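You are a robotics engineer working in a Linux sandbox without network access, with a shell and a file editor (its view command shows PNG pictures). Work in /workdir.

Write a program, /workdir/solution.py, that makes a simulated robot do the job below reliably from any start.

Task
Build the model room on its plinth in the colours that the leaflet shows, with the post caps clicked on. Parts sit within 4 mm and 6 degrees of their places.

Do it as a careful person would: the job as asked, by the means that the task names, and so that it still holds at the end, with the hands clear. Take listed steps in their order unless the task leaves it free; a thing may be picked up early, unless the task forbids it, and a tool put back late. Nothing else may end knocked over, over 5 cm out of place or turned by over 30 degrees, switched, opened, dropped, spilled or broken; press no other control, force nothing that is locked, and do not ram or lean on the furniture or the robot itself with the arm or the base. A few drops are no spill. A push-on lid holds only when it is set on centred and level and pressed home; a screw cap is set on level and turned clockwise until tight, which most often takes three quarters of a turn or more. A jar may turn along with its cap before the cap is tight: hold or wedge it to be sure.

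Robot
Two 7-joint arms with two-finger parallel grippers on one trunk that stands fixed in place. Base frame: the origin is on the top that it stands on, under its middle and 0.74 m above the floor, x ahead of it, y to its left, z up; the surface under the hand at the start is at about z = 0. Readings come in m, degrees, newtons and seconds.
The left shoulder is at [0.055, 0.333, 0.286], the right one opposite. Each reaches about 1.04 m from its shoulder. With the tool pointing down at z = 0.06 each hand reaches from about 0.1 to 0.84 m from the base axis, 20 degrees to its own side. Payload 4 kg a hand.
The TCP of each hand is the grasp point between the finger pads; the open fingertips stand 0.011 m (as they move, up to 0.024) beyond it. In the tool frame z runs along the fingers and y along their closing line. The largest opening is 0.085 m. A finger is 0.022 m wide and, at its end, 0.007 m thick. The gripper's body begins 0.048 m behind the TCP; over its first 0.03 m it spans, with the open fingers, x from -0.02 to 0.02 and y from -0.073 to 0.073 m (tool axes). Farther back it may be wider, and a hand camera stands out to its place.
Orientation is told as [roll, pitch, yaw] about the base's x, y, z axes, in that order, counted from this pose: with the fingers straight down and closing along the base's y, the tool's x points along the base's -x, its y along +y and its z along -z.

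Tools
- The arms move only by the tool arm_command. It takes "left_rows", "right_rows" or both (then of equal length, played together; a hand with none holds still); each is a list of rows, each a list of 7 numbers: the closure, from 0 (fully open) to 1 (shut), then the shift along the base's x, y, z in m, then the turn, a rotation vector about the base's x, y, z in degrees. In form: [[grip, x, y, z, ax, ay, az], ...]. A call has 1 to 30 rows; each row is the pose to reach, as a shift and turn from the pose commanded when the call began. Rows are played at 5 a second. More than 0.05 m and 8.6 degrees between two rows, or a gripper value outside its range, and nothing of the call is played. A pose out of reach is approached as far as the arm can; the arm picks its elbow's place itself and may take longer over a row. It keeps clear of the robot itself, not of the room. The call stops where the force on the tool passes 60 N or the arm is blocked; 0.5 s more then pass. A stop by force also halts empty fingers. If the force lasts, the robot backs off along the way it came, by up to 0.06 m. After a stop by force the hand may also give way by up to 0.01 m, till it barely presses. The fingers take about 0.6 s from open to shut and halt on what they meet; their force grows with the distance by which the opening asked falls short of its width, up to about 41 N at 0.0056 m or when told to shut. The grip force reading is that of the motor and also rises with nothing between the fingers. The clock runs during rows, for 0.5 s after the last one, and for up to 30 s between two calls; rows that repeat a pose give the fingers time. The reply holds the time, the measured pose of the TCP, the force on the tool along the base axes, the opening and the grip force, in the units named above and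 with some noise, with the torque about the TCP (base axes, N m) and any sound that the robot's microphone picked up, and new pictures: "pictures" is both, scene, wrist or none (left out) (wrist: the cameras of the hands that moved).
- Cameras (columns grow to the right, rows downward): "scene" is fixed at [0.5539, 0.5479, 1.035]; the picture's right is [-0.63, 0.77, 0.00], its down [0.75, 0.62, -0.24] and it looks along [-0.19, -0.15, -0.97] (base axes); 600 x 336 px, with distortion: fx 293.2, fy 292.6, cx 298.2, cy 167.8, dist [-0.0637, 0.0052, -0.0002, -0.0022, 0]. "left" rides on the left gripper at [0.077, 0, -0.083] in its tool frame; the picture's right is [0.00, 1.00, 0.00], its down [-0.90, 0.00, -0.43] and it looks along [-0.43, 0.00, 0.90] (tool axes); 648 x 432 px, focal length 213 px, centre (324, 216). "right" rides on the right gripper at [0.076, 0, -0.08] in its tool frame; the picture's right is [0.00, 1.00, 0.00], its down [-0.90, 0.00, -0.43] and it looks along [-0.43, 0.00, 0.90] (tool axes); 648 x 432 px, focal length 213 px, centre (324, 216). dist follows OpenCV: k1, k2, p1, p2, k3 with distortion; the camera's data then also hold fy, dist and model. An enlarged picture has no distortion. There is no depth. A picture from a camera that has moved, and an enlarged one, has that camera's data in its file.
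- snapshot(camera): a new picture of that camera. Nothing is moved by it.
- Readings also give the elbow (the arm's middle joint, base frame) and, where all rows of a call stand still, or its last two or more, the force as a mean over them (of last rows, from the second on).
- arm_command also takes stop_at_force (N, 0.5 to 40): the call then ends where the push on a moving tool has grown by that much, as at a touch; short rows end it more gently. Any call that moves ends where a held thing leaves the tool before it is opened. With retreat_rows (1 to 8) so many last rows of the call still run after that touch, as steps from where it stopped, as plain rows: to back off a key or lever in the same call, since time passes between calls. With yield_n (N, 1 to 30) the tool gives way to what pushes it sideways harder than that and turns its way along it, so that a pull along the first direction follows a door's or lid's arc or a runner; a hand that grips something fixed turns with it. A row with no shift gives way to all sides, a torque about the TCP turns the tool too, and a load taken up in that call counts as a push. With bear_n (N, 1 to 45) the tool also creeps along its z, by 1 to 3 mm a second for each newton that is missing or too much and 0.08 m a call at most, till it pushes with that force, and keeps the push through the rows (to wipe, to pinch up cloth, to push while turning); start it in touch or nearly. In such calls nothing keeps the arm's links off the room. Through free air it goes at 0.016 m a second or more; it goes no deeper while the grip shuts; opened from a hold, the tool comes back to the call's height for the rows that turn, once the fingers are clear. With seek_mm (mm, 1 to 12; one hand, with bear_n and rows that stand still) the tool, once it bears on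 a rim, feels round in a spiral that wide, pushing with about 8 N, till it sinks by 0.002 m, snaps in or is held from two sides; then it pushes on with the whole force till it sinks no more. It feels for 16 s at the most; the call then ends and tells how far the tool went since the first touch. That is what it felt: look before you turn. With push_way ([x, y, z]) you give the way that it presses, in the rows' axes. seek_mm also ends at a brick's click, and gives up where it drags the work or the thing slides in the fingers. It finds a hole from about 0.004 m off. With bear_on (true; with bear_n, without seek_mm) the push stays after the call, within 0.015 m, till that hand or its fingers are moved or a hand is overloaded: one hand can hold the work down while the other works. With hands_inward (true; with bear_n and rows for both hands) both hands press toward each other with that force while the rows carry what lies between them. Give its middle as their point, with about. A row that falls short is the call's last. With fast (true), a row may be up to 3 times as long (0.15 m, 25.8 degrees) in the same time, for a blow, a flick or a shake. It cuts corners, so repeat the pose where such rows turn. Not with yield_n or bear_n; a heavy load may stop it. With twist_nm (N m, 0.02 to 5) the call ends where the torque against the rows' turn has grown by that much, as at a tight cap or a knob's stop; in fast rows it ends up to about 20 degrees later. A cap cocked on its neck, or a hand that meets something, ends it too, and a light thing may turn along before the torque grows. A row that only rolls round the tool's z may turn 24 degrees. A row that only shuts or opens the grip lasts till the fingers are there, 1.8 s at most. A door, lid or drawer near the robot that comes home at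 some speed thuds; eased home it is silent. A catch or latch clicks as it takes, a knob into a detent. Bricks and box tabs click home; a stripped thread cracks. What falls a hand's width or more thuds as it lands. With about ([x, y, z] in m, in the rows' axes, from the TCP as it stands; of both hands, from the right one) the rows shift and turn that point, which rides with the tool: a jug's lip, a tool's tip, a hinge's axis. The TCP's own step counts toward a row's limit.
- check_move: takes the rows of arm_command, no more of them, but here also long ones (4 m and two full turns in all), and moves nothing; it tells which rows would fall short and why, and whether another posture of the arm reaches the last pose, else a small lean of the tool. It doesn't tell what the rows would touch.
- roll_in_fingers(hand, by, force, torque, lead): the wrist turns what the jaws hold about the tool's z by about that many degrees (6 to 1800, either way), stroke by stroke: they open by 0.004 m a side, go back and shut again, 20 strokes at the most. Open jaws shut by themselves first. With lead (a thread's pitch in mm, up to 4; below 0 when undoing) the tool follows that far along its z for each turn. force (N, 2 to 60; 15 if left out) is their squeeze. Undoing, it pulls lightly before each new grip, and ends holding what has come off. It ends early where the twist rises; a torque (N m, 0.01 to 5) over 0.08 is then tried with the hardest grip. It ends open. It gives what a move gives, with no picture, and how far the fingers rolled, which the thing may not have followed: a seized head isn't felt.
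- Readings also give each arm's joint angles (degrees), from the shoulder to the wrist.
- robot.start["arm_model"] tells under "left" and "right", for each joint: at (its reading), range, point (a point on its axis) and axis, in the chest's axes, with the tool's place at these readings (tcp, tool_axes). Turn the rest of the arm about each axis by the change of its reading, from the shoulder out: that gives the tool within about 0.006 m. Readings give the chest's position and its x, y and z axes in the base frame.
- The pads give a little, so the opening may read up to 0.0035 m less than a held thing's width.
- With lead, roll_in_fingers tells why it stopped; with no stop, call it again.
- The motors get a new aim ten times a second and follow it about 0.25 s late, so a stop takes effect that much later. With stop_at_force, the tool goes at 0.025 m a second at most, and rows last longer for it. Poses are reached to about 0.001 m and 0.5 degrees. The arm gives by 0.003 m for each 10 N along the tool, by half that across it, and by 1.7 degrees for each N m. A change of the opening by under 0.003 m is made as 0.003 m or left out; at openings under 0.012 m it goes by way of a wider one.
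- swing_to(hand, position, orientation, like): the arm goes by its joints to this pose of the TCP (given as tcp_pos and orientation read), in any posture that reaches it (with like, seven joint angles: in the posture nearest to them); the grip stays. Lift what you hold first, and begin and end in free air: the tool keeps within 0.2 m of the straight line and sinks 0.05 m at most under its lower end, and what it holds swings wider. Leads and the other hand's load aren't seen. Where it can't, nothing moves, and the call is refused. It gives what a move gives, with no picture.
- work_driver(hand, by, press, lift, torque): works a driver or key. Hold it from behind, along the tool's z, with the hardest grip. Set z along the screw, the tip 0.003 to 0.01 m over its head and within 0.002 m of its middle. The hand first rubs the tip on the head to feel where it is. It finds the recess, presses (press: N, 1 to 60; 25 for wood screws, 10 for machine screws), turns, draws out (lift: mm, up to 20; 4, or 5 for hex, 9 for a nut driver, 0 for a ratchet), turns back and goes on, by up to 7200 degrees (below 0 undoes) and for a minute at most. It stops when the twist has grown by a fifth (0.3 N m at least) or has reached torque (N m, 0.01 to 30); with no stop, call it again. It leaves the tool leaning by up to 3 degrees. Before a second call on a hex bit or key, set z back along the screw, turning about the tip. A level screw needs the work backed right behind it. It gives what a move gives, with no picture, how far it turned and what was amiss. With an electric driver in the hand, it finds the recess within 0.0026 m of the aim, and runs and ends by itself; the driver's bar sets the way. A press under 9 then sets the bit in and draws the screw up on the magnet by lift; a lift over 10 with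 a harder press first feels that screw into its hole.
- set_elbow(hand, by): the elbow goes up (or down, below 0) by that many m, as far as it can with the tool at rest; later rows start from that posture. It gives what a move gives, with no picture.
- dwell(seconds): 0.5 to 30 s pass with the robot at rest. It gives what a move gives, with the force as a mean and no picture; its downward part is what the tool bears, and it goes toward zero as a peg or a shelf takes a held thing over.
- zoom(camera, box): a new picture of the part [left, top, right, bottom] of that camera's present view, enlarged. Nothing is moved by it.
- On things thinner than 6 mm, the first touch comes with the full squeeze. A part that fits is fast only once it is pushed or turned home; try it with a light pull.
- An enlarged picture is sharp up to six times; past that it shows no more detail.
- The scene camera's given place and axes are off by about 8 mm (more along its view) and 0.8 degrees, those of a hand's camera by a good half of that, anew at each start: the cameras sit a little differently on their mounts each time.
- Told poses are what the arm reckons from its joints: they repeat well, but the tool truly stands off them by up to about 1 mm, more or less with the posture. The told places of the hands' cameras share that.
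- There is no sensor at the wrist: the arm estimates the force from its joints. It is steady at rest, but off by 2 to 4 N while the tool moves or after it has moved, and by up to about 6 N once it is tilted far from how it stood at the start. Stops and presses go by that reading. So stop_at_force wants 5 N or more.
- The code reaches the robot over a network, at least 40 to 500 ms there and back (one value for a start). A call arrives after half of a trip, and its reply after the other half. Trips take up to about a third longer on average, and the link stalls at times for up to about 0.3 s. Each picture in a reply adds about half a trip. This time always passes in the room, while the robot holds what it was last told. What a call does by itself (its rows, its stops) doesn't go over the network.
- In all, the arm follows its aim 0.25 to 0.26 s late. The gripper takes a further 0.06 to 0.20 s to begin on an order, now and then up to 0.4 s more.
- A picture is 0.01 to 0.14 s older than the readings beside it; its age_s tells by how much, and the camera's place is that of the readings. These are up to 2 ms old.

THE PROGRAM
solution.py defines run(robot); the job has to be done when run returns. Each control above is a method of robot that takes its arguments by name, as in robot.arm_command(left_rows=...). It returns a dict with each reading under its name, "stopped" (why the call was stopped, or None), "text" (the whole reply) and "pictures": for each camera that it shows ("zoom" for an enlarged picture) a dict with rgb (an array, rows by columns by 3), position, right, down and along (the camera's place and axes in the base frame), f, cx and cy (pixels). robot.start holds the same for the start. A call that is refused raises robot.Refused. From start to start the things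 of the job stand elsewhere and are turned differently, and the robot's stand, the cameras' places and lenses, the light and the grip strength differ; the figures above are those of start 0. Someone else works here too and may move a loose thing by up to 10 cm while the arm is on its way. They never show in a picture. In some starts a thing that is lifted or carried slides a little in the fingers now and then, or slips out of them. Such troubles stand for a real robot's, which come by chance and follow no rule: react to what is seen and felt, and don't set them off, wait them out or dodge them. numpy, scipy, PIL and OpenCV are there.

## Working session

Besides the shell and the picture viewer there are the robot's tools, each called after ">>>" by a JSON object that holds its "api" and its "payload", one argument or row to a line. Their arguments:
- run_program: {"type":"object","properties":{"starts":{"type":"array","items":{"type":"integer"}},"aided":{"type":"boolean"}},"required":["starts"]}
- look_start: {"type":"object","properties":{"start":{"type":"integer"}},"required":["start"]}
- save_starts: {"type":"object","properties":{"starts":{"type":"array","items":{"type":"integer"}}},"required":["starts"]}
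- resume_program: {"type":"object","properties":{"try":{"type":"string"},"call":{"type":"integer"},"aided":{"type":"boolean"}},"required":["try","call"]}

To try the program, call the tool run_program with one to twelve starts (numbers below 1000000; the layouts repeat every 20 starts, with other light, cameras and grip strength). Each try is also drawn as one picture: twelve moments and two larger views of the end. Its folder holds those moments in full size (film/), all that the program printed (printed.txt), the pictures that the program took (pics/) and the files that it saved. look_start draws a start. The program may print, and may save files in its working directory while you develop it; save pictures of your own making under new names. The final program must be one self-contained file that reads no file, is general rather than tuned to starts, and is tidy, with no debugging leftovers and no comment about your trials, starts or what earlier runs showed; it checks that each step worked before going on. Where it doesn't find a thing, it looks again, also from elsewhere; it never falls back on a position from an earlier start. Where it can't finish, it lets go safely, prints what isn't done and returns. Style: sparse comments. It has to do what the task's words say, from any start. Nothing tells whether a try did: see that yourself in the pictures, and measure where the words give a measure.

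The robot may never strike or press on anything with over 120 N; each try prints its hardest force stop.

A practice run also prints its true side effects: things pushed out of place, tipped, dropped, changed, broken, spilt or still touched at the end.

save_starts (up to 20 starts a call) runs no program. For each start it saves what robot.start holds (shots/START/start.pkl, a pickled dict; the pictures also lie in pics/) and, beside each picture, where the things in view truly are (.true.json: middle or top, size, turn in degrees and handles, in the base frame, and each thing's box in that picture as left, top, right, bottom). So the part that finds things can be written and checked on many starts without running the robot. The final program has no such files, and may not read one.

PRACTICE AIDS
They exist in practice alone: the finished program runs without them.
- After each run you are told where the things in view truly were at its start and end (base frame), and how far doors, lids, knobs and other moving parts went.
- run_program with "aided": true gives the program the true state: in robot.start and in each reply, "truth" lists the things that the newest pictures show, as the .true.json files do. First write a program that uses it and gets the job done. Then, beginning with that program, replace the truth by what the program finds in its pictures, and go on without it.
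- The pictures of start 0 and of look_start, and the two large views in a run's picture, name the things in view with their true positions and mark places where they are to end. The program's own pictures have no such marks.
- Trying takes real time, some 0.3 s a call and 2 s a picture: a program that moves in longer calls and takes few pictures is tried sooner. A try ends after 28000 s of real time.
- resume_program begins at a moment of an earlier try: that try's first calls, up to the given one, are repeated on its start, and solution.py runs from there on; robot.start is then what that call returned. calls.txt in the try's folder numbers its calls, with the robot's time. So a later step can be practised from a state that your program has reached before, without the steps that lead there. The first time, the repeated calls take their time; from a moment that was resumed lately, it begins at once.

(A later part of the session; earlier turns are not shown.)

```bash
cd /workdir && cat dev/debug.py && wc -l dev/src/* && cat dev/build.py dev/sm.sh dev/lg.sh dev/ed.py
```

```text
import time as _time, traceback as _tb, pickle as _pk
_log, _moves = open('log.txt', 'w'), open('moves.txt', 'w')
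_S = dict(n=0, truth=[], job=None, depth=0)
_NAMES = {'model plinth': PLINTH, 'grooved post': POST, 'green dado panel': GREEN, 'blue dado panel': BLUE, 'dado rail': RAIL,
          'yellow window wall': YELLOW, 'pink clock wall': PINK, 'post cap': CAP, 'grey window wall': GREY}
def _say(*a):
    print(f"[{_S['n']}]" + ' ' * _S['depth'], *a, file=_log, flush=True)
def _v(p, k=1e3, d=1):
    return '(' + ','.join(f'{x * k:.{d}f}' for x in np.ravel(p)) + ')'
def _true(shape, p):
    ts = [t for t in _S['truth'] if _NAMES.get(t['name']) is shape]
    if not ts: return ''
    off = np.array([0, 0, .005 if shape is POST else -.011 if shape is PLINTH else 0])
    t = min(ts, key=lambda t: np.linalg.norm(t['centre'] + off - p))
    return f" true{_v(t['centre'] + off, d=0)}y{t['yaw']:.0f}t{t['tilt']}"
def _fit(f):
    return (f"{f.shape.kind[:4]}/{f.shape.colour[:3]} q{f.quality:.2f} s{f.score:.2f} n{f.count} {_v(f.pose[:3, 3])}"
            f"y{heading(f.pose[:3, 0]):.1f}t{angle(f.pose[:3, 2], Z):.1f}" + _true(f.shape, f.pose[:3, 3]))
def _short(t):
    t = str(t or '')
    return 'TOUCH' if 'as much as was asked' in t else t.split('): ')[-1][:70]
_call = Link.call
def _logged_call(self, tool, **k):
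    _S['n'] += 1
    r = _call(self, tool, **k)
    if r.get('truth'): _S['truth'] = r['truth']
    if 'left_tcp_pos' in r:
        side = 'right' if 'right_rows' in k or k.get('hand') == 'right' else 'left'
        extra = {a: b for a, b in k.items() if not a.endswith('rows') and a not in ('pictures', 'push_way')}
        line = (tool[:3], side[0], ' '.join(f'{a[:4]}={b}' for a, b in extra.items()), _v(r[side + '_tcp_pos']), 'F', _v(r[side + '_wrist_force'], 1), 'w', r[side + '_grip_width'],
                _short(r['stopped']), r.get('heard') or '')
        print(f"[{_S['n']}]", *line, file=_moves, flush=True)
        if r.get('heard') or (r['stopped'] and _short(r['stopped']) != 'TOUCH'):
            _say(' >', *line)
    return r
Link.call = _logged_call
def _wrap(cls, name, before=None, after=None):
    old = getattr(cls, name)
    def new(self, *a, **k):
        if before: _say(name, before(self, *a, **k))
        _S['depth'] += 1
        try:
            r = old(self, *a, **k)
        except Trouble as e:
            if not getattr(e, 'told', 0): _say('!!', name, repr(e)); e.told = 1
            raise
        finally:
            _S['depth'] -= 1
        if after: _say(name, '->', after(self, r, *a, **k))
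        return r
    setattr(cls, name, new)
_init = View.__init__
def _view_init(self, *a, **k):
    _init(self, *a, **k); self.n = _S['n']
View.__init__ = _view_init
def _draw(tag, views, fits, screens=None):
    for v in views:
        im = v.rgb[..., ::-1].copy()
        for sh, pose in fits:
            _, _, px, _, _, ends = visible_edges(sh, pose, v, screens or Boxes())
            for p, e in zip(px, ends):
                cv2.circle(im, tuple(int(x * 16) for x in p), 14, (0, 0, 255) if e else (255, 128, 0), -1, cv2.LINE_AA, 4)
        cv2.imwrite(f'o{v.n:04d}_{tag}.jpg', im)
def _after_inspect(self, views, place, *a):
    _draw('insp', views, [(t.shape, t.pose) for t in self.loose])
    return ''.join('\n       ' + _fit(t) for t in self.loose if np.linalg.norm((t.pose[:3, 3] - place)[:2]) < .09)
def _after_hold(self, fit, views, height=None):
    _draw('hold', views, [(fit.shape, fit.pose), (PLINTH, self.plinth)])
    return _fit(fit) + ' hold' + _v(self.held[1][:3, 3]) + _v(rotvec(self.held[1][:3, :3] @ DOWN), 1)
_look = Bench.look
_meta = []
def _logged_look(self, points=None, arm=None):
    v = _look(self, points, arm); arm = arm or self.arm
    _meta.append(dict(n=_S['n'], side=arm.side, tool=arm.pose, width=arm.width, truth=_S['truth'], error=arm.camera.error.copy(), balance=arm.camera.balance,
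                      plinth=self.plinth, built=list(self.built), held=self.held and (PARTS.index(self.held[0]), self.held[1])))
    return v
Bench.look = _logged_look
def _after_find(s, pose, name, shape, target, views):
    _draw('chk', views, [(shape, s.plinth @ (target if pose is None else pose))])
    return ('NONE' if pose is None else 'off' + _v((pose - target)[:3, 3]) + f't{angle(pose[:3, 2], Z):.1f}') + ' seat' + _v((s.plinth @ target)[:3, 3]) + _true(shape, (s.plinth @ target)[:3, 3])
def _held_true(s):
    return _true(s.held[0], (s.arm.pose @ s.held[1])[:3, 3]) if s.held else ''
_wrap(Bench, 'set_up', None, lambda s, r: f"{s.arm.side} plinth{_v(s.plinth[:3, 3])}y{heading(s.plinth[:3, 0]):.1f}{_true(PLINTH, s.plinth[:3, 3])} cam{_v(twist(s.arm.camera.error)[:3])}{_v(twist(s.arm.camera.error)[3:], 57.3, 2)}")
_wrap(Bench, 'sweep', None, lambda s, r, *a: ' '.join(f"{f.shape.kind[:4]}/{f.shape.colour[:2]}{f.quality:.2f}{_v(f.pose[:2, 3], d=0)}" for f in s.leads))
_wrap(Bench, 'inspect', None, _after_inspect)
_wrap(Bench, 'find_plinth', lambda s: '', lambda s, r: _v(s.plinth[:3, 3]) + _true(PLINTH, s.plinth[:3, 3]))
_wrap(Builder, 'pick', lambda s, t, pose, g, o, *a: f"{_fit(t) if hasattr(t, 'quality') else _v(pose[:3, 3]) + _true(t.shape, pose[:3, 3])} grip{_v(g.tool[:3, 3], d=0)} pitch{angle(g.tool[:3, 2], -Z):.0f} cost{g.cost:.1f} open{o * 1e3:.0f}", lambda s, r, *a: f'w{s.arm.width}')
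_wrap(Builder, 'drag', lambda s, T, shift, f: f'{_v(T[:3, 3])} pitch{angle(T[:3, 2], -Z):.0f} by{_v(shift)}')
for _n in ('hand_over', 'take_back', 'set_down'):
    _wrap(Builder, _n, lambda s, *a: '', lambda s, *a: f'w{s.arm.width} {s.helper.width}')
_wrap(Builder, 'put_aside', lambda s, a: a.side, lambda s, r, a: _v(s.lost))
def _score(s, r):
    ts = _S['truth']; pl = [t for t in ts if t['name'] == 'model plinth']
    if not pl: return ''
    P = frame(np.array(pl[0]['centre']) - (0, 0, .011), turn(Z, pl[0]['yaw'])); out = []
    for name, sh, T in STEPS:
        p = apply(P, T[:3, 3]) - (sh is POST) * .005 * Z
        c = [t for t in ts if _NAMES.get(t['name']) is sh]
        t = min(c, key=lambda t: np.linalg.norm(t['centre'] - p)) if c else None
        out.append(f"{np.linalg.norm(t['centre'] - p) * 1e3:.1f}/{t['tilt']}" if t else '?')
    return f"SCORE t={s.link.now['time']:.0f} " + ' '.join(out)
_wrap(Builder, 'check', lambda s: '===========', _score)
_plan = Builder.plan_grip
def _logged_plan(self, thing, afterwards):
    r = _plan(self, thing, afterwards)
    P = lambda t: (PARTS.index(t.shape), t.pose)
    _pk.dump(dict(thing=P(thing), loose=[P(t) for t in self.loose if t is not thing], trays=self.trays, stands=vars(self.stands), other=vars(self.other_hand), plinth=self.plinth,
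                  built=list(self.built), tops=self.tops, shunned=self.shunned, side=self.arm.side), open(f"plan{_S['n']}.pkl", 'wb')) if not r or r[0] > 8 else 0
    return r
Builder.plan_grip = _logged_plan
_wrap(Builder, 'measure_hold', None, _after_hold)
_wrap(Builder, 'measure_pegs', None, lambda s, r, names, *a: ' '.join(_v(s.tops[n][:2]) for n in names))
for _n in ('plant', 'slide_in', 'set_on'):
    _wrap(Builder, _n, None, lambda s, r, target, flip, *a: f'{r} tcp{_v(s.arm.pose[:3, 3])} seat{_v(s.tool_poses(target, flip)[0][:3, 3])} {a}' + _held_true(s))
_wrap(Builder, 'find_in_place', None, _after_find)
_wrap(Builder, 'press_home', None, lambda s, r, sh, target, pose: f'{r * 1e3:.1f} clicks{s.link.clicks}' + _true(sh, (s.plinth @ target)[:3, 3]))
_wrap(Builder, 'do', lambda s, name, *a: f"=========== {name} t={s.link.now['time']:.0f} cpu={_time.process_time():.0f}")
_run = run
def run(robot):
    _S['truth'] = robot.start.get('truth') or []
    try:
        _run(robot)
    except Exception:
        _say(_tb.format_exc()[-1500:]); print('failed')
    _pk.dump(_meta, open('meta.pkl', 'wb'))
  187 dev/src/p1_geometry.py
  170 dev/src/p2_parts.py
  413 dev/src/p3_vision.py
  236 dev/src/p4_arm.py
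  168 dev/src/p5_plan.py
  249 dev/src/p6_job.py
  508 dev/src/p7_build.py
 1931 total
import sys,glob
src=''.join(open(f).read() for f in sorted(glob.glob('/workdir/dev/src/p*.py')))
open('/workdir/dev/lib.py','w').write(src)
for a in sys.argv[1:]: src+='\n\n'+open(f'/workdir/dev/{a}.py').read()
open('/workdir/solution.py','w').write(src)
compile(src,'solution.py','exec'); print(len(src.split('\n')),'lines')
#!/bin/bash
# sm.sh RUNPREFIX : troubles and scores
for d in /workdir/runs/$1*; do echo "## $(basename $d) calls $(wc -l < $d/calls.txt) insp $(grep -c 'inspect ->' $d/log.txt) sweeps $(grep -c 'sweep ->' $d/log.txt) minhold $(grep -o 'measure_hold -> [a-z]*/[a-z]* q[0-9.]*' $d/log.txt | awk '{k=substr($3,1,4); q=substr($4,2); if(!(k in m)||q<m[k])m[k]=q} END{for(k in m)printf "%s%s ",k,m[k]}')"
grep -h "!!\|SCORE\|-> False\|NONE\|Error\|put_aside ->\|set_down ->\|hand_over ->\|\] *drag" $d/log.txt | cut -c1-${2:-150}; done
#!/bin/bash
# lg.sh RUN from to : compact log
f=runs/$1/log.txt
awk -F'[][]' -v a=${2:-0} -v b=${3:-99999} '{if ($0 ~ /^\[[0-9]+\]/) n=$2; if (n>=a && n<=b) print}' $f | grep -v "arm_com . {} " | sed -e 's/{"left joints.*//' -e 's/stopped in row [0-9]* (left hand): the force on the tool changed/TOUCH/' | cut -c1-${4:-200}
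def sub(name, a, b):
    import glob
    path = name if '/' in name else glob.glob(f'/workdir/dev/src/{name}*.py')[0]
    s = open(path).read(); assert s.count(a) == 1, (path, a[:60], s.count(a)); open(path, 'w').write(s.replace(a, b))
def between(name, a, b, new):
    import glob
    path = name if '/' in name else glob.glob(f'/workdir/dev/src/{name}*.py')[0]
    s = open(path).read(); assert s.count(a) == 1, (path, a[:60], s.count(a)); i = s.index(a); j = s.index(b, i + 1) if b else len(s)
    open(path, 'w').write(s[:i] + new + s[j:])
```

```bash
cd /workdir && cat dev/src/p1* dev/src/p2* dev/src/p3*
```

```text
"""Builds the model room: posts, dado panels, dado rails, walls and post caps, in the leaflet's order."""
import collections
import functools
import itertools

import cv2
import numpy as np
from scipy import ndimage
from scipy.spatial import cKDTree
from scipy.spatial.transform import Rotation

MM = 1e-3
X, Y, Z = np.eye(3)
DOWN = np.diag([-1.0, 1.0, -1.0])


class Trouble(Exception):
    """A step did not work; the caller may look again and retry."""


class Dropped(Trouble):
    """The part is no longer between the fingers."""


class Askew(Trouble):
    """The part is held in a way that is of no use."""


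# ---------------------------------------------------------------- geometry

def unit(v):
    return v / (np.linalg.norm(v, axis=-1, keepdims=True) + 1e-12)


def turn(axis, degrees):
    return Rotation.from_rotvec(np.radians(degrees) * unit(np.asarray(axis, float))).as_matrix()


def rotvec(R):
    return np.degrees(Rotation.from_matrix(R).as_rotvec())


def angle(a, b):
    return np.degrees(np.arccos(np.clip(unit(a) @ unit(b), -1, 1)))


def wrap(degrees):
    return (degrees + 180) % 360 - 180


def heading(v):
    return np.degrees(np.arctan2(v[1], v[0]))


def bearing(degrees):
    return turn(Z, degrees) @ X


def swing(a, b):
    """The shortest rotation that takes direction a to b."""
    axis = np.cross(a, b)
    if np.linalg.norm(axis) < 1e-9:
        axis = np.cross(a, X if abs(a[0]) < 0.9 else Y)
    return turn(axis, angle(a, b))


def frame(p=(0, 0, 0), R=None):
    T = np.eye(4)
    T[:3, 3] = p
    if R is not None:
        T[:3, :3] = R
    return T


def axes(y, z):
    z = unit(z)
    y = unit(y - (y @ z) * z)
    return np.column_stack([np.cross(y, z), y, z])


def inv(T):
    return frame(-T[:3, :3].T @ T[:3, 3], T[:3, :3].T)


def apply(T, points):
    return points @ T[:3, :3].T + T[:3, 3]


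def shifted(T, d):
    return frame(T[:3, 3] + d, T[:3, :3])


def turned(T, R, about):
    return frame(about + R @ (T[:3, 3] - about), R @ T[:3, :3])


def gap(A, B):
    return np.linalg.norm(A[:3, 3] - B[:3, 3]), np.linalg.norm(rotvec(A[:3, :3] @ B[:3, :3].T))


def apart(pose, place):
    return np.linalg.norm(pose[:2, 3] - place[:2])


def blend(A, B, t):
    v = rotvec(B[:3, :3] @ A[:3, :3].T)
    return frame(A[:3, 3] + t * (B[:3, 3] - A[:3, 3]), turn(v, t * np.linalg.norm(v)) @ A[:3, :3])


def steps(A, B, length, degrees=8.2):
    n = max(1, int(np.ceil(max(np.divide(gap(A, B), (length, degrees))) - 1e-6)))
    return [blend(A, B, (i + 1) / n) for i in range(n)]


def tool_down(yaw, pitch=0.0):
    """Tool axes; a positive pitch lifts the camera."""
    return turn(Z, yaw) @ turn(Y, pitch) @ DOWN


CORNERS = np.array(list(itertools.product((-1.0, 1.0), repeat=3)))


class Boxes:
    """Oriented boxes, for clearance and for lines of sight."""

    def __init__(self, centre=(), half=(), R=None):
        self.centre = np.reshape(centre, (-1, 3)).astype(float)
        self.half = np.reshape(half, (-1, 3)).astype(float)
        self.R = np.tile(np.eye(3), (len(self.half), 1, 1)) if R is None else np.reshape(R, (-1, 3, 3))

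    @staticmethod
    def spans(*rows):
        """Each row is x0, x1, y0, y1, z0, z1 in mm."""
        a = np.array(rows, float).reshape(-1, 3, 2) * MM
        return Boxes(a.mean(2), np.abs(a[:, :, 1] - a[:, :, 0]) / 2)

    @staticmethod
    def bar(a, b, wide, thick):
        a, b = np.array(a, float) * MM, np.array(b, float) * MM
        return Boxes((a + b) / 2, (wide * MM / 2, thick * MM / 2, np.linalg.norm(b - a) / 2), swing(Z, b - a))

    def __add__(self, other):
        return Boxes(np.vstack([self.centre, other.centre]), np.vstack([self.half, other.half]),
                     np.vstack([self.R, other.R]))

    def at(self, T):
        return Boxes(apply(T, self.centre), self.half, T[:3, :3] @ self.R)

    def grown(self, by):
        return Boxes(self.centre, self.half + by, self.R)

    def near(self, point, radius):
        keep = self.distances(point[None])[:, 0] < radius
        return Boxes(self.centre[keep], self.half[keep], self.R[keep])

    def corners(self):
        return (CORNERS * self.half[:, None]) @ self.R.transpose(0, 2, 1) + self.centre[:, None]

    def local(self, points):
        return points[None] @ self.R - self.centre[:, None] @ self.R

    def distances(self, points):
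        q = np.abs(self.local(points)) - self.half[:, None]
        out = np.maximum(q, 0)
        deepest = np.maximum(np.maximum(q[..., 0], q[..., 1]), q[..., 2])
        return np.sqrt(np.einsum('ijk,ijk->ij', out, out)) + np.minimum(deepest, 0)

    def distance(self, points):
        return self.distances(points).min(0, initial=1.0)

    def hides(self, eye, points, reach=1.0):
        """Whether the ray from the eye meets a box before it is reach times as far as the point."""
        start = self.local(eye[None])
        way = (points - eye)[None] @ self.R + 1e-12
        a, b = (-self.half[:, None] - start) / way, (self.half[:, None] - start) / way
        low, high = np.minimum(a, b), np.maximum(a, b)
        enter = np.maximum(np.maximum(low[..., 0], low[..., 1]), low[..., 2])
        leave = np.minimum(np.minimum(high[..., 0], high[..., 1]), high[..., 2])
        return ((enter < leave) & (enter < reach) & (leave > 0)).any(0)

    def skin(self, step):
        out = [np.zeros((0, 3))]
        for centre, half, R in zip(self.centre, self.half, self.R):
            ticks = [np.linspace(-1, 1, int(np.ceil(2 * h / step)) + 1) for h in half]
            grid = np.stack(np.meshgrid(*ticks), -1).reshape(-1, 3)
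            out.append((grid[np.abs(grid).max(1) > 0.999] * half) @ R.T + centre)
        return np.vstack(out)


# ---------------------------------------------------------------- the kit and the hand (sizes in mm)

OUTLINE, CREASE, MARK, SMOOTH, DETAIL = range(5)


def edge(a, b, face1, face2, sort, step=3.0):
    """Samples along an edge: point, tangent, the normals of its two faces and its sort."""
    a, b = np.array(a, float), np.array(b, float)
    n = max(1, round(np.linalg.norm(b - a) / step))
    return [np.r_[(a + (b - a) * (i + 0.5) / n) * MM, unit(b - a), face1, face2, sort] for i in range(n)]


def prism(outline, z0, z1, sort=OUTLINE, step=3.0):
    """Edges of an upright prism over an anticlockwise outline."""
    rows, points = [], [np.r_[p, 0.0] for p in outline]
    for a, b, c in zip(points, points[1:] + points[:1], points[2:] + points[:2]):
        side, following = unit(np.cross(b - a, Z)), unit(np.cross(c - b, Z))
        fine = step if np.linalg.norm(b - a) > 30 else 1.5
        rows += edge(a + z1 * Z, b + z1 * Z, side, Z, sort, fine) + edge(a + z0 * Z, b + z0 * Z, side, -Z, sort, fine)
        if np.cross(side, following)[2] > 0:
            rows += edge(b + z0 * Z, b + z1 * Z, side, following, sort, step if z1 - z0 > 30 else 2.0)
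    return rows


def lathe(profile, sort=OUTLINE, n=48, sharp=9):
    """Edges of a turned body; the profile lists (radius, height) from the bottom up, the first few of them sharp."""
    profile = np.array(profile, float)
    normals = [np.array([0.0, -1.0])] + [unit(np.array([b[1] - a[1], a[0] - b[0]])) for a, b in zip(profile, profile[1:])]
    normals.append(np.array([0.0, 1.0]))
    rows = []
    for k in range(n):
        before, here, middle, after = (turn(Z, 360 * (k + d) / n) for d in (-0.5, 0, 0.5, 1))
        for i, (r, z) in enumerate(profile):
            below, above = (np.array([m[0], 0, m[1]]) for m in normals[i:i + 2])
            p = np.array([r, 0, z])
            rows += edge(here @ p, after @ p, middle @ below, middle @ above, sort if i < sharp else SMOOTH, 99)
            if i + 1 < len(profile):
                q = np.array([profile[i + 1, 0], 0, profile[i + 1, 1]])
                rows += edge(here @ p, here @ q, before @ above, middle @ above, SMOOTH if sort == OUTLINE else -1, 2.0)
    return [r for r in rows if r[12] >= 0]


def rectangle(x0, x1, y0, y1):
    return [(x0, y0), (x1, y0), (x1, y1), (x0, y1)]


def patch(outline, z, step):
    """The border of a flat patch that is not of the part's colour."""
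    rows, points = [], [np.r_[p, z] for p in outline]
    for a, b in zip(points, points[1:] + points[:1]):
        rows += edge(a, b, -unit(np.cross(b - a, Z)), Z, MARK, step)
    return rows


class Shape:
    def __init__(self, kind, colour, size, boxes, edges, flips):
        self.kind, self.colour, self.size, self.boxes = kind, colour, np.array(size) * MM, boxes
        self.edges = np.array(edges)
        self.flips = [frame(R=R) for R in flips]
        self.skin = boxes.skin(6 * MM)


def panel_shape(kind, colour, height, picture):
    h = height / 2
    edges, face = np.array(prism(rectangle(-65, 65, -3, 3), -h, h)), np.array(patch(picture, 3, 3.0))
    if kind == 'dado':
        edges[edges[:, 2] < face[:, 1].max(), 12] = DETAIL
        face = face[face[:, 7] < -0.5]
    for R in (turn(X, 90), turn(Z, 180) @ turn(X, 90)):
        edges = np.vstack([edges, np.c_[(face[:, :12].reshape(-1, 4, 3) @ R.T).reshape(-1, 12), face[:, 12]]])
    return Shape(kind, colour, (130, 6, height), Boxes.spans((-65, 65, -3, 3, -h, h)), edges, [np.eye(3), turn(Z, 180)])


def post_shape():
    side = [(11, -11), (11, -3.5), (6, -3.5), (6, 3.5), (11, 3.5)]
    section = [tuple((turn(Z, 90 * k) @ np.r_[p, 0])[:2]) for k in range(4) for p in side]
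    bars = [(3.5 * i, 11 * i, 3.5 * j, 11 * j, -63, 62) for i in (-1, 1) for j in (-1, 1)]
    boxes = Boxes.spans(*bars, (-6, 6, -6, 6, -63, 62), (-2.8, 2.8, -2.8, 2.8, 62, 71), (-6.7, 6.7, -6.7, 6.7, -81, -63))
    edges = prism(section, -63, 62, step=5.0) + lathe([(4, 63), (4, 70), (3, 71)], DETAIL, 24)
    edges += prism(rectangle(-6.7, 6.7, -6.7, 6.7), -80.7, -63, DETAIL)
    return Shape('post', 'white', (22, 22, 126), boxes, edges, [turn(Z, 90 * k) for k in range(4)])


def peg_shape():
    return Shape('peg', 'wood', (8, 8, 8), Boxes.spans((-2.8, 2.8, -2.8, 2.8, 0, 8)), lathe([(4, 0), (4, 7), (3, 8)], n=36), [])


def rail_shape():
    end = [(60, -6), (60, -3), (65, -3), (65, 3), (60, 3), (60, 6)]
    return Shape('rail', 'white', (130, 12, 14), Boxes.spans((-60, 60, -6, 6, -7, 7), (-65, 65, -3, 3, -7, 7)),
                 prism(end + [(-x, -y) for x, y in end], -7, 7), [np.eye(3), turn(Z, 180), turn(X, 180), turn(Y, 180)])


def cap_shape():
    boxes = sum((Boxes.spans((-11.5, 11.5, -3.1, 3.1, -8.5, 4)).at(frame(R=turn(Z, a))) for a in range(0, 180, 30)),
                Boxes.spans((-3, 3, -3, 3, 4, 8)))
    edges = lathe([(11.2, -8.5), (12, -7.7), (12, 3.7), (5, 7.7), (1.5, 8.5)], sharp=3)
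    return Shape('cap', 'gold', (24, 24, 17), boxes, edges, [turn(Z, a) for a in range(0, 360, 15)])


def plinth_shape():
    edges = prism(rectangle(-95, 95, -95, 95), 0, 22, step=5.0) + patch(rectangle(-61, 87, -87, 61), 22, 5.0)
    for x, y in SOCKETS:
        edges += patch(rectangle(x - 7, x + 7, y - 7, y + 7), 22, 2.0)
    return Shape('plinth', 'white', (190, 190, 22), Boxes.spans((-95, 95, -95, 95, 0, 22)), edges, [np.eye(3)])


SOCKETS = [(-72, 72), (72, 72), (-72, -72)]
DECK, POST_TOP, TENON = 22 * MM, 148 * MM, 18 * MM
PLINTH, POST, PEG, RAIL, CAP = plinth_shape(), post_shape(), peg_shape(), rail_shape(), cap_shape()
SKIRTING, WINDOW = rectangle(-65, 65, -21, -15), rectangle(-29, 29, -30, 23)
CLOCK = [14.3 * bearing(a)[:2] + (0, 5.7) for a in range(0, 360, 15)]
BLUE, GREEN = (panel_shape('dado', colour, 42, SKIRTING) for colour in ('blue', 'green'))
PINK = panel_shape('wall', 'pink', 68, CLOCK)
YELLOW, GREY = (panel_shape('wall', colour, 68, WINDOW) for colour in ('yellow', 'grey'))
PARTS = [POST, RAIL, CAP, BLUE, GREEN, PINK, YELLOW, GREY]


def left_wall(z):
    return frame(np.array([-72, 0, z]) * MM, turn(Z, 90))


def right_wall(z):
    return frame(np.array([0, 72, z]) * MM)


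# The leaflet's steps: what goes where, in the plinth's frame.
STEPS = ([(f'post {i + 1}', POST, frame(np.array([x, y, 85]) * MM)) for i, (x, y) in enumerate(SOCKETS)]
         + [('blue dado panel', BLUE, left_wall(43)), ('green dado panel', GREEN, right_wall(43)),
            ('left dado rail', RAIL, left_wall(71)), ('right dado rail', RAIL, right_wall(71)),
            ('pink clock wall', PINK, left_wall(112)), ('yellow window wall', YELLOW, right_wall(112))]
         + [(f'post cap {i + 1}', CAP, frame(np.array([x, y, 156.5]) * MM)) for i, (x, y) in enumerate(SOCKETS)])

WIDE_OPEN = 0.085


def fingertip(opening):
    """How far the fingertips stand beyond the TCP."""
    return 0.024 + 0.0572 * (np.sqrt(1 - (opening / 0.1144 - 0.096) ** 2) - 0.995)


def finger_boxes(opening):
    w, tip = opening / 2 / MM, fingertip(opening) / MM
    boxes = Boxes()
    for s in (-1, 1):
        boxes += Boxes.spans((-11, 11, s * w, s * (w + 7), tip - 37.5, tip),
                             (-9, 9, s * (w + 7), s * (w + 13), tip - 42, tip - 6))
    return boxes


def palm_boxes(opening):
    w, tip = opening / 2 / MM, fingertip(opening) / MM
    boxes = Boxes.spans((-20, 20, -22, 22, -68, -48), (-20, 20, -42, 42, -95, -68))
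    for s in (-1, 1):
        knuckle = (0, s * (58 + w * 0.24), -68 - w * 0.5)
        boxes += Boxes.spans((-14, 14, s * w, s * (w + 28), tip - 55, tip - 40))
        boxes += Boxes.bar((0, s * (w + 6), tip - 54), (0, s * 13, -88), 38, 13)
        boxes += Boxes.bar((0, s * (w + 24), tip - 44), knuckle, 28, 13)
    return boxes


def wrist_boxes():
    drums = Boxes.spans((-37, 37, -16, 16, -200, -92), (-43, 43, -18, 18, -355, -200))
    boxes = Boxes.spans((-59, -34, -19, 19, -127, -84), (36, 80, -46, 46, -172, -138), (34, 70, -6, 6, -126, -100))
    return sum((drums.at(frame(R=turn(Z, a))) for a in range(0, 180, 45)), boxes)


CAMERA_HOUSING = Boxes.spans((-16, 16, -14, 14, -30, 0))


# ---------------------------------------------------------------- pictures

def told_pose(picture):
    U, _, V = np.linalg.svd(np.column_stack([picture[k] for k in ('right', 'down', 'along')]))
    return frame(picture['position'], U @ V)


class Camera:
    """A camera, with what has been learnt of its true place and its colour cast."""

    def __init__(self, picture, tool=np.eye(4)):
        self.mount = inv(tool) @ told_pose(picture)
        self.f, self.centre = picture['f'], np.array([picture['cx'], picture['cy']])
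        self.size = np.array(picture['rgb'].shape[1::-1])
        self.error, self.balance = np.eye(4), np.ones(3, np.float32)

    def frame_box(self, tool, points):
        """The part of the picture, at most six times enlarged, that holds the points."""
        q = apply(inv(tool @ self.mount @ self.error), points)
        pixels = np.clip(self.centre + self.f * q[:, :2] / np.maximum(q[:, 2:], 0.01), 0, self.size)
        low, high = pixels.min(0), pixels.max(0)
        size = 6 * np.ceil(np.clip(((high - low) / self.size).max(), 1 / 6, 1) * self.size[0] / 6) * self.size / self.size[0]
        corner = np.clip((low + high - size) / 2, 0, self.size - size).astype(int)
        return [int(v) for v in (*corner, *np.round(corner + size))]


def ramp(v, zero, one):
< truncated lines 387-502 >
...sort, sight = sort[:, 0], unit(eye - point)
    lit1, lit2 = (sight * face1).sum(1), (sight * face2).sum(1)
    rim = (lit1 > 0) != (lit2 > 0)
    keep = np.where(sort == MARK, lit2 > 0.2, rim | ((sort != SMOOTH) & (np.minimum(lit1, lit2) > 0.1)))
    keep &= np.abs((sight * tangent).sum(1)) < 0.95
    keep &= view.project(apply(pose, point), 4)[1]
    point, tangent, sight, sort, rim = point[keep], tangent[keep], sight[keep], sort[keep], rim[keep]
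    across = unit(np.cross(tangent, sight))
    outward = np.where((sort == MARK)[:, None], face1[keep], face1[keep] + face2[keep])
    across *= np.where((across * outward).sum(1) < 0, -1, 1)[:, None]
    body, others = shape.boxes.grown(-0.4 * MM), (screens + view.hand.grown(1.5 * MM)).at(inv(pose))
    keep = ~body.hides(eye, point) & ~others.hides(eye, point + 1.5 * MM * sight)
    ends = (sort == MARK) | (rim & (sort != DETAIL) & ~body.hides(eye, point + 1.5 * MM * across, np.inf))
    point, tangent, across, ends = point[keep], tangent[keep], across[keep], ends[keep]
    pixel, ahead, beside = (view.project(apply(pose, point + 1e-4 * d))[0] for d in (0 * tangent, tangent, across))
    normal = unit((ahead - pixel)[:, ::-1] * (1, -1))
    gain = ((beside - pixel) * normal).sum(1) / 1e-4
    return point, across, pixel, normal * np.sign(gain)[:, None], np.abs(gain), ends


def match_edges(shape, pose, view, screens, reach):
    """For each edge sample in sight, how far off the picture's best edge lies and how good it is."""
    point, across, pixel, normal, gain, ends = visible_edges(shape, pose, view, screens)
    steps = np.arange(-15, 16)
    stride = np.maximum(reach * gain / 11, 0.5)
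    line = pixel[:, None] + (stride[:, None] * steps)[..., None] * normal[:, None]
    rgb, like = sample(view.smooth(), line), sample(view.tint(shape.colour), line)
    slope = np.linalg.norm(rgb[:, 2:] - rgb[:, :-2], axis=2)[:, 2:-2] / np.minimum(2 * stride, 3)[:, None]
    slope /= rgb.mean(2)[:, 3:-3] + 60
    inner = (like[:, :-6] + like[:, 1:-5]) / 2
    outer = (like[:, 6:] + like[:, 5:-1]) / 2
    offsets = stride[:, None] * steps[3:-3]
    merit = slope / (slope + 0.08) * np.where(ends[:, None], 0.25 + 0.75 * np.clip(inner - outer, -0.2, 1), 0.5 * np.maximum(inner, outer) + 0.1)
    peak = np.zeros_like(merit, bool)
    peak[:, 1:-1] = (slope[:, 1:-1] >= slope[:, :-2]) & (slope[:, 1:-1] > slope[:, 2:])
    nearness = np.exp(-0.5 * (offsets / np.maximum(0.7 * reach * gain, 1.5)[:, None]) ** 2)
    best = np.clip((merit * peak * nearness).argmax(1), 1, merit.shape[1] - 2)
    rows = np.arange(len(best))
    before, here, after = (slope[rows, best + k] for k in (-1, 0, 1))
    shift = offsets[rows, best] + stride * np.clip(0.5 * (before - after) / (before - 2 * here + after - 1e-9), -0.5, 0.5)
    return point, across, shift / gain, (merit * peak)[rows, best].clip(0), np.hypot(0.25 * MM, 0.5 / gain), ends


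def surface(shape, pose, views, screens):
    """The share of the shape, where it is in sight, that has its colour, and how much its brightness varies there."""
    points, likes, lights = apply(pose, shape.skin[::1 if shape is CAP else 3] * 0.9), [], []
    for view in views:
        pixels, inside = view.project(points)
        pixels = pixels[inside & ~(screens + view.hand).hides(view.eye, points)]
        likes.append(sample(view.tint(shape.colour), pixels))
        lights.append(sample(view.smooth(), pixels)[:, 1])
    likes, lights = np.concatenate(likes), np.concatenate(lights)
    dim, bright = np.percentile(np.r_[lights[likes > 0.8], 128], (8, 92))
    return likes.sum() / (len(likes) + 2), 1 - dim / bright


def bore_seen(pose, views, screens):
    """Over 1 where the cap's underside is in sight and shows its dark bore, under 1 where it shows none."""
    rings = apply(pose, np.array([[r * bearing(a) - 8.5 * Z for a in range(0, 360, 20)] for r in (2, 3.3, 7.5, 9)]) * MM)
    votes = []
    for view in views:
        pixels, inside = view.project(rings)
        hidden = (screens + view.hand).hides(view.eye, rings.reshape(-1, 3))
        if inside.all() and not hidden.any() and angle(view.eye - pose[:3, 3], -pose[:3, 2]) < 68:
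            light = sample(view.smooth(), pixels)[..., 1]
            votes.append(ramp(np.percentile(light[:2], 15) / np.percentile(light[2:], 30), 0.85, 0.6))
    return 0.7 + 0.5 * np.mean(votes) if votes else 1.0


def twist(T):
    return np.r_[T[:3, 3], np.radians(rotvec(T[:3, :3]))]


def untwist(v):
    return frame(v[:3], Rotation.from_rotvec(v[3:]).as_matrix())


def leeway(shift, degrees):
    """How far a pose may be off, along and about its own axes."""
    return np.r_[np.broadcast_to(shift, 3) * MM, np.radians(np.broadcast_to(degrees, 3))]


class Fit:
    """A shape's pose as the edges in the views show it; with a camera, that camera's error is found as well."""

    def __init__(self, shape, guess, views, spread, screens=None, reach=(10, 7, 5, 3, 2, 1.2, 1.2), camera=None, start=None):
        self.shape, self.pose, screens = shape, guess if start is None else start, screens or Boxes()
        spread = np.r_[spread, leeway(6, 0.8) if camera else np.full(6, 1e-7)]
        for r in reach:
            found = [match_edges(shape, self.pose, view, screens, r * MM) for view in views]
            point, across, shift, merit, noise, ends = map(np.concatenate, zip(*found))
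            J = np.zeros((len(point), 12))
            J[:, :6] = np.hstack([across, np.cross(point, across)])
            if camera:
                J[:, 6:] = np.vstack([self.camera_rows(view, *f[:2]) for view, f in zip(views, found)])
            off = np.r_[twist(inv(guess) @ self.pose), twist(camera.error) if camera else np.zeros(6)]
            step = np.zeros(12)
            for scale in (1, 0.6, 0.35, 0.25):
                miss = (shift - J @ step) / np.maximum(scale * r * MM, 1.3 * noise)
                weight = merit * np.where(ends, 1, 0.5) / (1 + miss ** 2) ** 2 / (4 * noise ** 2 + (0.5 * r * MM) ** 2)
                H = J.T @ (J * weight[:, None]) + np.diag(spread ** -2)
                step = np.linalg.solve(H, J.T @ (weight * shift) - off / spread ** 2)
            self.pose = self.pose @ untwist(step[:6])
            if camera:
                camera.error = camera.error @ untwist(step[6:])
        hit = ramp(merit, 0.04, 0.25) * np.exp(-0.5 * ((shift - J @ step) / (2 * noise)) ** 2)
        self.count = int(ends.sum())
        self.score = hit[ends].sum() / (self.count + 5)
        self.match = self.score + 0.3 * hit[~ends].sum() / ((~ends).sum() + 5)
        fill, gleam = surface(shape, self.pose, views, screens)
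        self.quality = self.match * ramp(fill, 0.15, 0.6)
        if shape is CAP:
            self.quality *= ramp(gleam, 0.1, 0.3) * bore_seen(self.pose, views, screens)

    def camera_rows(self, view, point, across):
        T = inv(view.pose) @ self.pose
        q, g = apply(T, point), across @ T[:3, :3].T
        return -np.hstack([g, np.cross(q, g)])


# ---------------------------------------------------------------- finding the plinth

def plinth_pattern(yaw, cell):
    ticks = np.arange(-0.145, 0.1451, cell / 2)
    x, y = np.moveaxis(np.stack(np.meshgrid(ticks, ticks, indexing='ij'), -1) @ turn(Z, yaw)[:2, :2] / MM, -1, 0)
    white = (np.maximum(abs(x), abs(y)) < 95) & (np.maximum(abs(x - 13), abs(y + 13)) > 74)
    for sx, sy in SOCKETS:
        white &= np.maximum(abs(x - sx), abs(y - sy)) > 7
    near = np.maximum(abs(x), abs(y)) < 112
    pattern = cv2.GaussianBlur(white.astype(np.float32), (0, 0), 1.5)[::2, ::2]
    return pattern, near[::2, ::2].astype(np.float32)


def plinth_guesses(view, cell=0.005):
    """Poses where the view shows a white border round a wooden floor, with how well, best first."""
    xs, ys = np.arange(-0.1, 0.9, cell), np.arange(-1.0, 1.0, cell)
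    grid = np.stack(np.meshgrid(xs, ys, [DECK], indexing='ij'), -1)[:, :, 0]
    pixels, inside = view.project(grid)
    seen = (inside & ~view.hand.hides(view.eye, grid.reshape(-1, 3)).reshape(inside.shape)).astype(np.float32)
    rgb = sample(view.smooth(), pixels) + 10
    pale = (rgb.min(-1) / rgb.max(-1) * ramp(rgb.min(-1), 50, 130)).astype(np.float32) * seen
    best, best_yaw = 0, 0
    for yaw in range(0, 360, 6):
        pattern, near = plinth_pattern(yaw, cell)
        n, p, pp, a, aa, ap = (cv2.filter2D(image, -1, kernel * near, borderType=cv2.BORDER_CONSTANT) for image, kernel in (
            (seen, 1), (seen, pattern), (seen, pattern ** 2), (pale, 1), (pale ** 2, 1), (pale, pattern)))
        n = np.maximum(n, 1)
        match = (ap - a * p / n) / np.sqrt((np.maximum(aa - a * a / n, 0) + 0.002 * n) * (np.maximum(pp - p * p / n, 0) + 1))
        match *= np.sqrt(n / near.sum())
        best, best_yaw = np.maximum(best, match), np.where(match > best, yaw, best_yaw)
    peaks = np.argwhere((best == ndimage.maximum_filter(best, 21)) & (best > 0.4))
    return sorted(((float(best[i, j]), frame((xs[i], ys[j], 0), turn(Z, best_yaw[i, j]))) for i, j in peaks), key=lambda g: -g[0])


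# ---------------------------------------------------------------- finding the parts

VOXEL = 4 * MM


class Hull:
    """For each colour, how far the views agree that a cell over the table has it."""

    def __init__(self, views, colours, centre, radius, known):
        ticks = [np.arange(c - radius, c + radius, VOXEL) for c in centre[:2]] + [np.arange(VOXEL / 2, 0.18, VOXEL)]
        self.grid = np.stack(np.meshgrid(*ticks, indexing='ij'), -1).astype(np.float32)
        self.seen = np.zeros(self.grid.shape[:3], np.float32)
        self.yes = {colour: self.seen.copy() for colour in colours}
        for view in views:
            T = inv(view.pose).astype(np.float32)
            q = self.grid.reshape(len(self.grid), -1, 3) @ T[:3, :3].T + T[:3, 3]
            pixels = (view.centre + view.f * q[..., :2] / np.maximum(q[..., 2:], 1e-4)).astype(np.float32)
            clear = ~view.cover(view.hand.grown(3 * MM) + known.grown(1.5 * MM))
            for total, image in [(self.seen, np.float32(1))] + [(self.yes[c], view.tint(c)) for c in colours]:
                total += cv2.remap(clear * image, pixels, None, cv2.INTER_LINEAR).reshape(total.shape)

    def cells(self, colour):
        lead = self.yes[colour] - 0.8 * (self.seen - self.yes[colour])
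        return self.grid[(lead > 0.9) & (lead > 0.72 * ndimage.maximum_filter(lead, 9))].astype(float)

    def bars(self):
        """Middles and directions of white bars as long as a post or a rail, best first."""
        share = ndimage.gaussian_filter((self.yes['white'] / (self.seen + 0.5)) ** 2, 0.6)
        bulk = ndimage.uniform_filter(share, (13, 13, 5))
        index = np.argwhere((share > 0.3) & (share - bulk > 0.1) & (share > 0.8 * ndimage.maximum_filter(share, 3)))
        share = np.pad(share, 26)
        strides = np.array(share.strides) // share.itemsize
        start, best, best_way = (index + 26) @ strides, np.zeros(len(index)), np.zeros((len(index), 3))

        def mean(offsets, power=1.0):
            steps = np.round(offsets / VOXEL).astype(int) @ strides
            return np.mean([share.flat[start + k] ** power for k in steps], 0) ** (1 / power)

        for tilt in range(0, 91, 10):
            for yaw in np.linspace(0, 360, max(1, int(40 * np.sin(np.radians(tilt)))), endpoint=False):
                u, v, way = (turn(Z, yaw) @ turn(Y, tilt)).T
                line = np.linspace(-0.052, 0.052, 9)[:, None] * way
                flank = np.maximum(*(mean(np.vstack([line[::2] + 0.024 * w, line[::2] - 0.024 * w])) for w in (u, v)))
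                merit = mean(line, 0.5) - flank - 0.3 * mean(np.outer((-0.088, -0.076, 0.076, 0.088), way))
                best_way[merit > best], best = way, np.maximum(merit, best)
        found, points = [], self.grid[tuple(index.T)].astype(float)
        while len(found) < 12 and best.max(initial=0) > 0.12:
            middle, way = points[best.argmax()], best_way[best.argmax()]
            found.append((middle, way))
            along = np.clip((points - middle) @ way, -0.065, 0.065)
            best[np.linalg.norm(points - middle - along[:, None] * way, axis=1) < 0.022] = 0
        return found


def clusters(points, link):
    if not len(points):
        return []
    index = np.round((points - points.min(0)) / VOXEL).astype(int)
    filled = np.zeros(index.max(0) + 1, bool)
    filled[tuple(index.T)] = True
    labels = ndimage.label(ndimage.maximum_filter(filled, link), np.ones((3, 3, 3)))[0][tuple(index.T)]
    return sorted((points[labels == k] for k in np.unique(labels)), key=len, reverse=True)


def main_axes(points):
    return np.linalg.svd(points - points.mean(0), full_matrices=False)[2]


def bar_guesses(shape, middle, way):
    if shape is RAIL:
        R = axes(np.cross(Z, way), np.cross(way, np.cross(Z, way)))
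        return [frame(middle, R @ turn(X, roll)) for roll in (0, 90)] if abs(way[2]) < 0.8 else []
    if abs(way[2]) > 0.9:
        return [frame(np.r_[middle[:2], 0.09], turn(Z, yaw)) for yaw in (0, 30, 60)]
    return [frame(middle, axes(np.cross(Z, way), sign * way)) for sign in (1, -1)]


def panel_guesses(shape, cloud):
    along, across, _ = main_axes(cloud)
    if not 0.07 < np.ptp(cloud @ along) < 0.19:
        return []
    guesses, level = [], unit(along * (1, 1, 0))
    for x, z in ((level, Z), (along, across), (along, -across), (level, np.cross(Z, level))):
        R = axes(np.cross(z, x), z)
        low, middle, high = np.percentile(cloud @ R, (2, 50, 98), axis=0)
        upright = z[2] > 0.5
        if z[2] > -0.5:
            height = high[2] - shape.size[2] / 2 if upright else (low[2] + high[2]) / 2
            guesses.append(frame(R @ ((low[0] + high[0]) / 2, middle[1], height), R))
    return guesses


def cap_guesses(middle):
    leaning = [turn(bearing(a), tilt) for tilt, step in ((30, 90), (90, 60), (145, 90)) for a in range(0, 360, step)]
    return [frame(middle, R) for R in [np.eye(3)] + leaning]


def candidates(hull, shapes):
    """For each thing that may be one of these parts, the shapes and poses that it may have."""
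    found = []
    white = [shape for shape in shapes if shape.colour == 'white']
    if white:
        found += [[(shape, T) for shape in white for T in bar_guesses(shape, *bar)] for bar in hull.bars()]
    for shape in shapes:
        if shape is CAP:
            clouds = [c for c in clusters(hull.cells('gold'), 1) if len(c) > 8 and np.ptp(c[:, :2], axis=0).max() < 0.07]
            found += [[(CAP, frame(np.maximum(c.mean(0), (-9, -9, 0.009))))] for c in clouds[:12]]
        elif shape not in white:
            clouds = [c for c in clusters(hull.cells(shape.colour), 3)[:4] if len(c) > 30]
            found += [[(shape, T) for T in panel_guesses(shape, c)] for c in clouds]
    return [guesses for guesses in found if guesses]


def best_fit(guesses, views, screens, spread=leeway(12, 15)):
    return max((Fit(shape, T, views, spread, screens) for shape, T in guesses), key=lambda fit: fit.quality)
```

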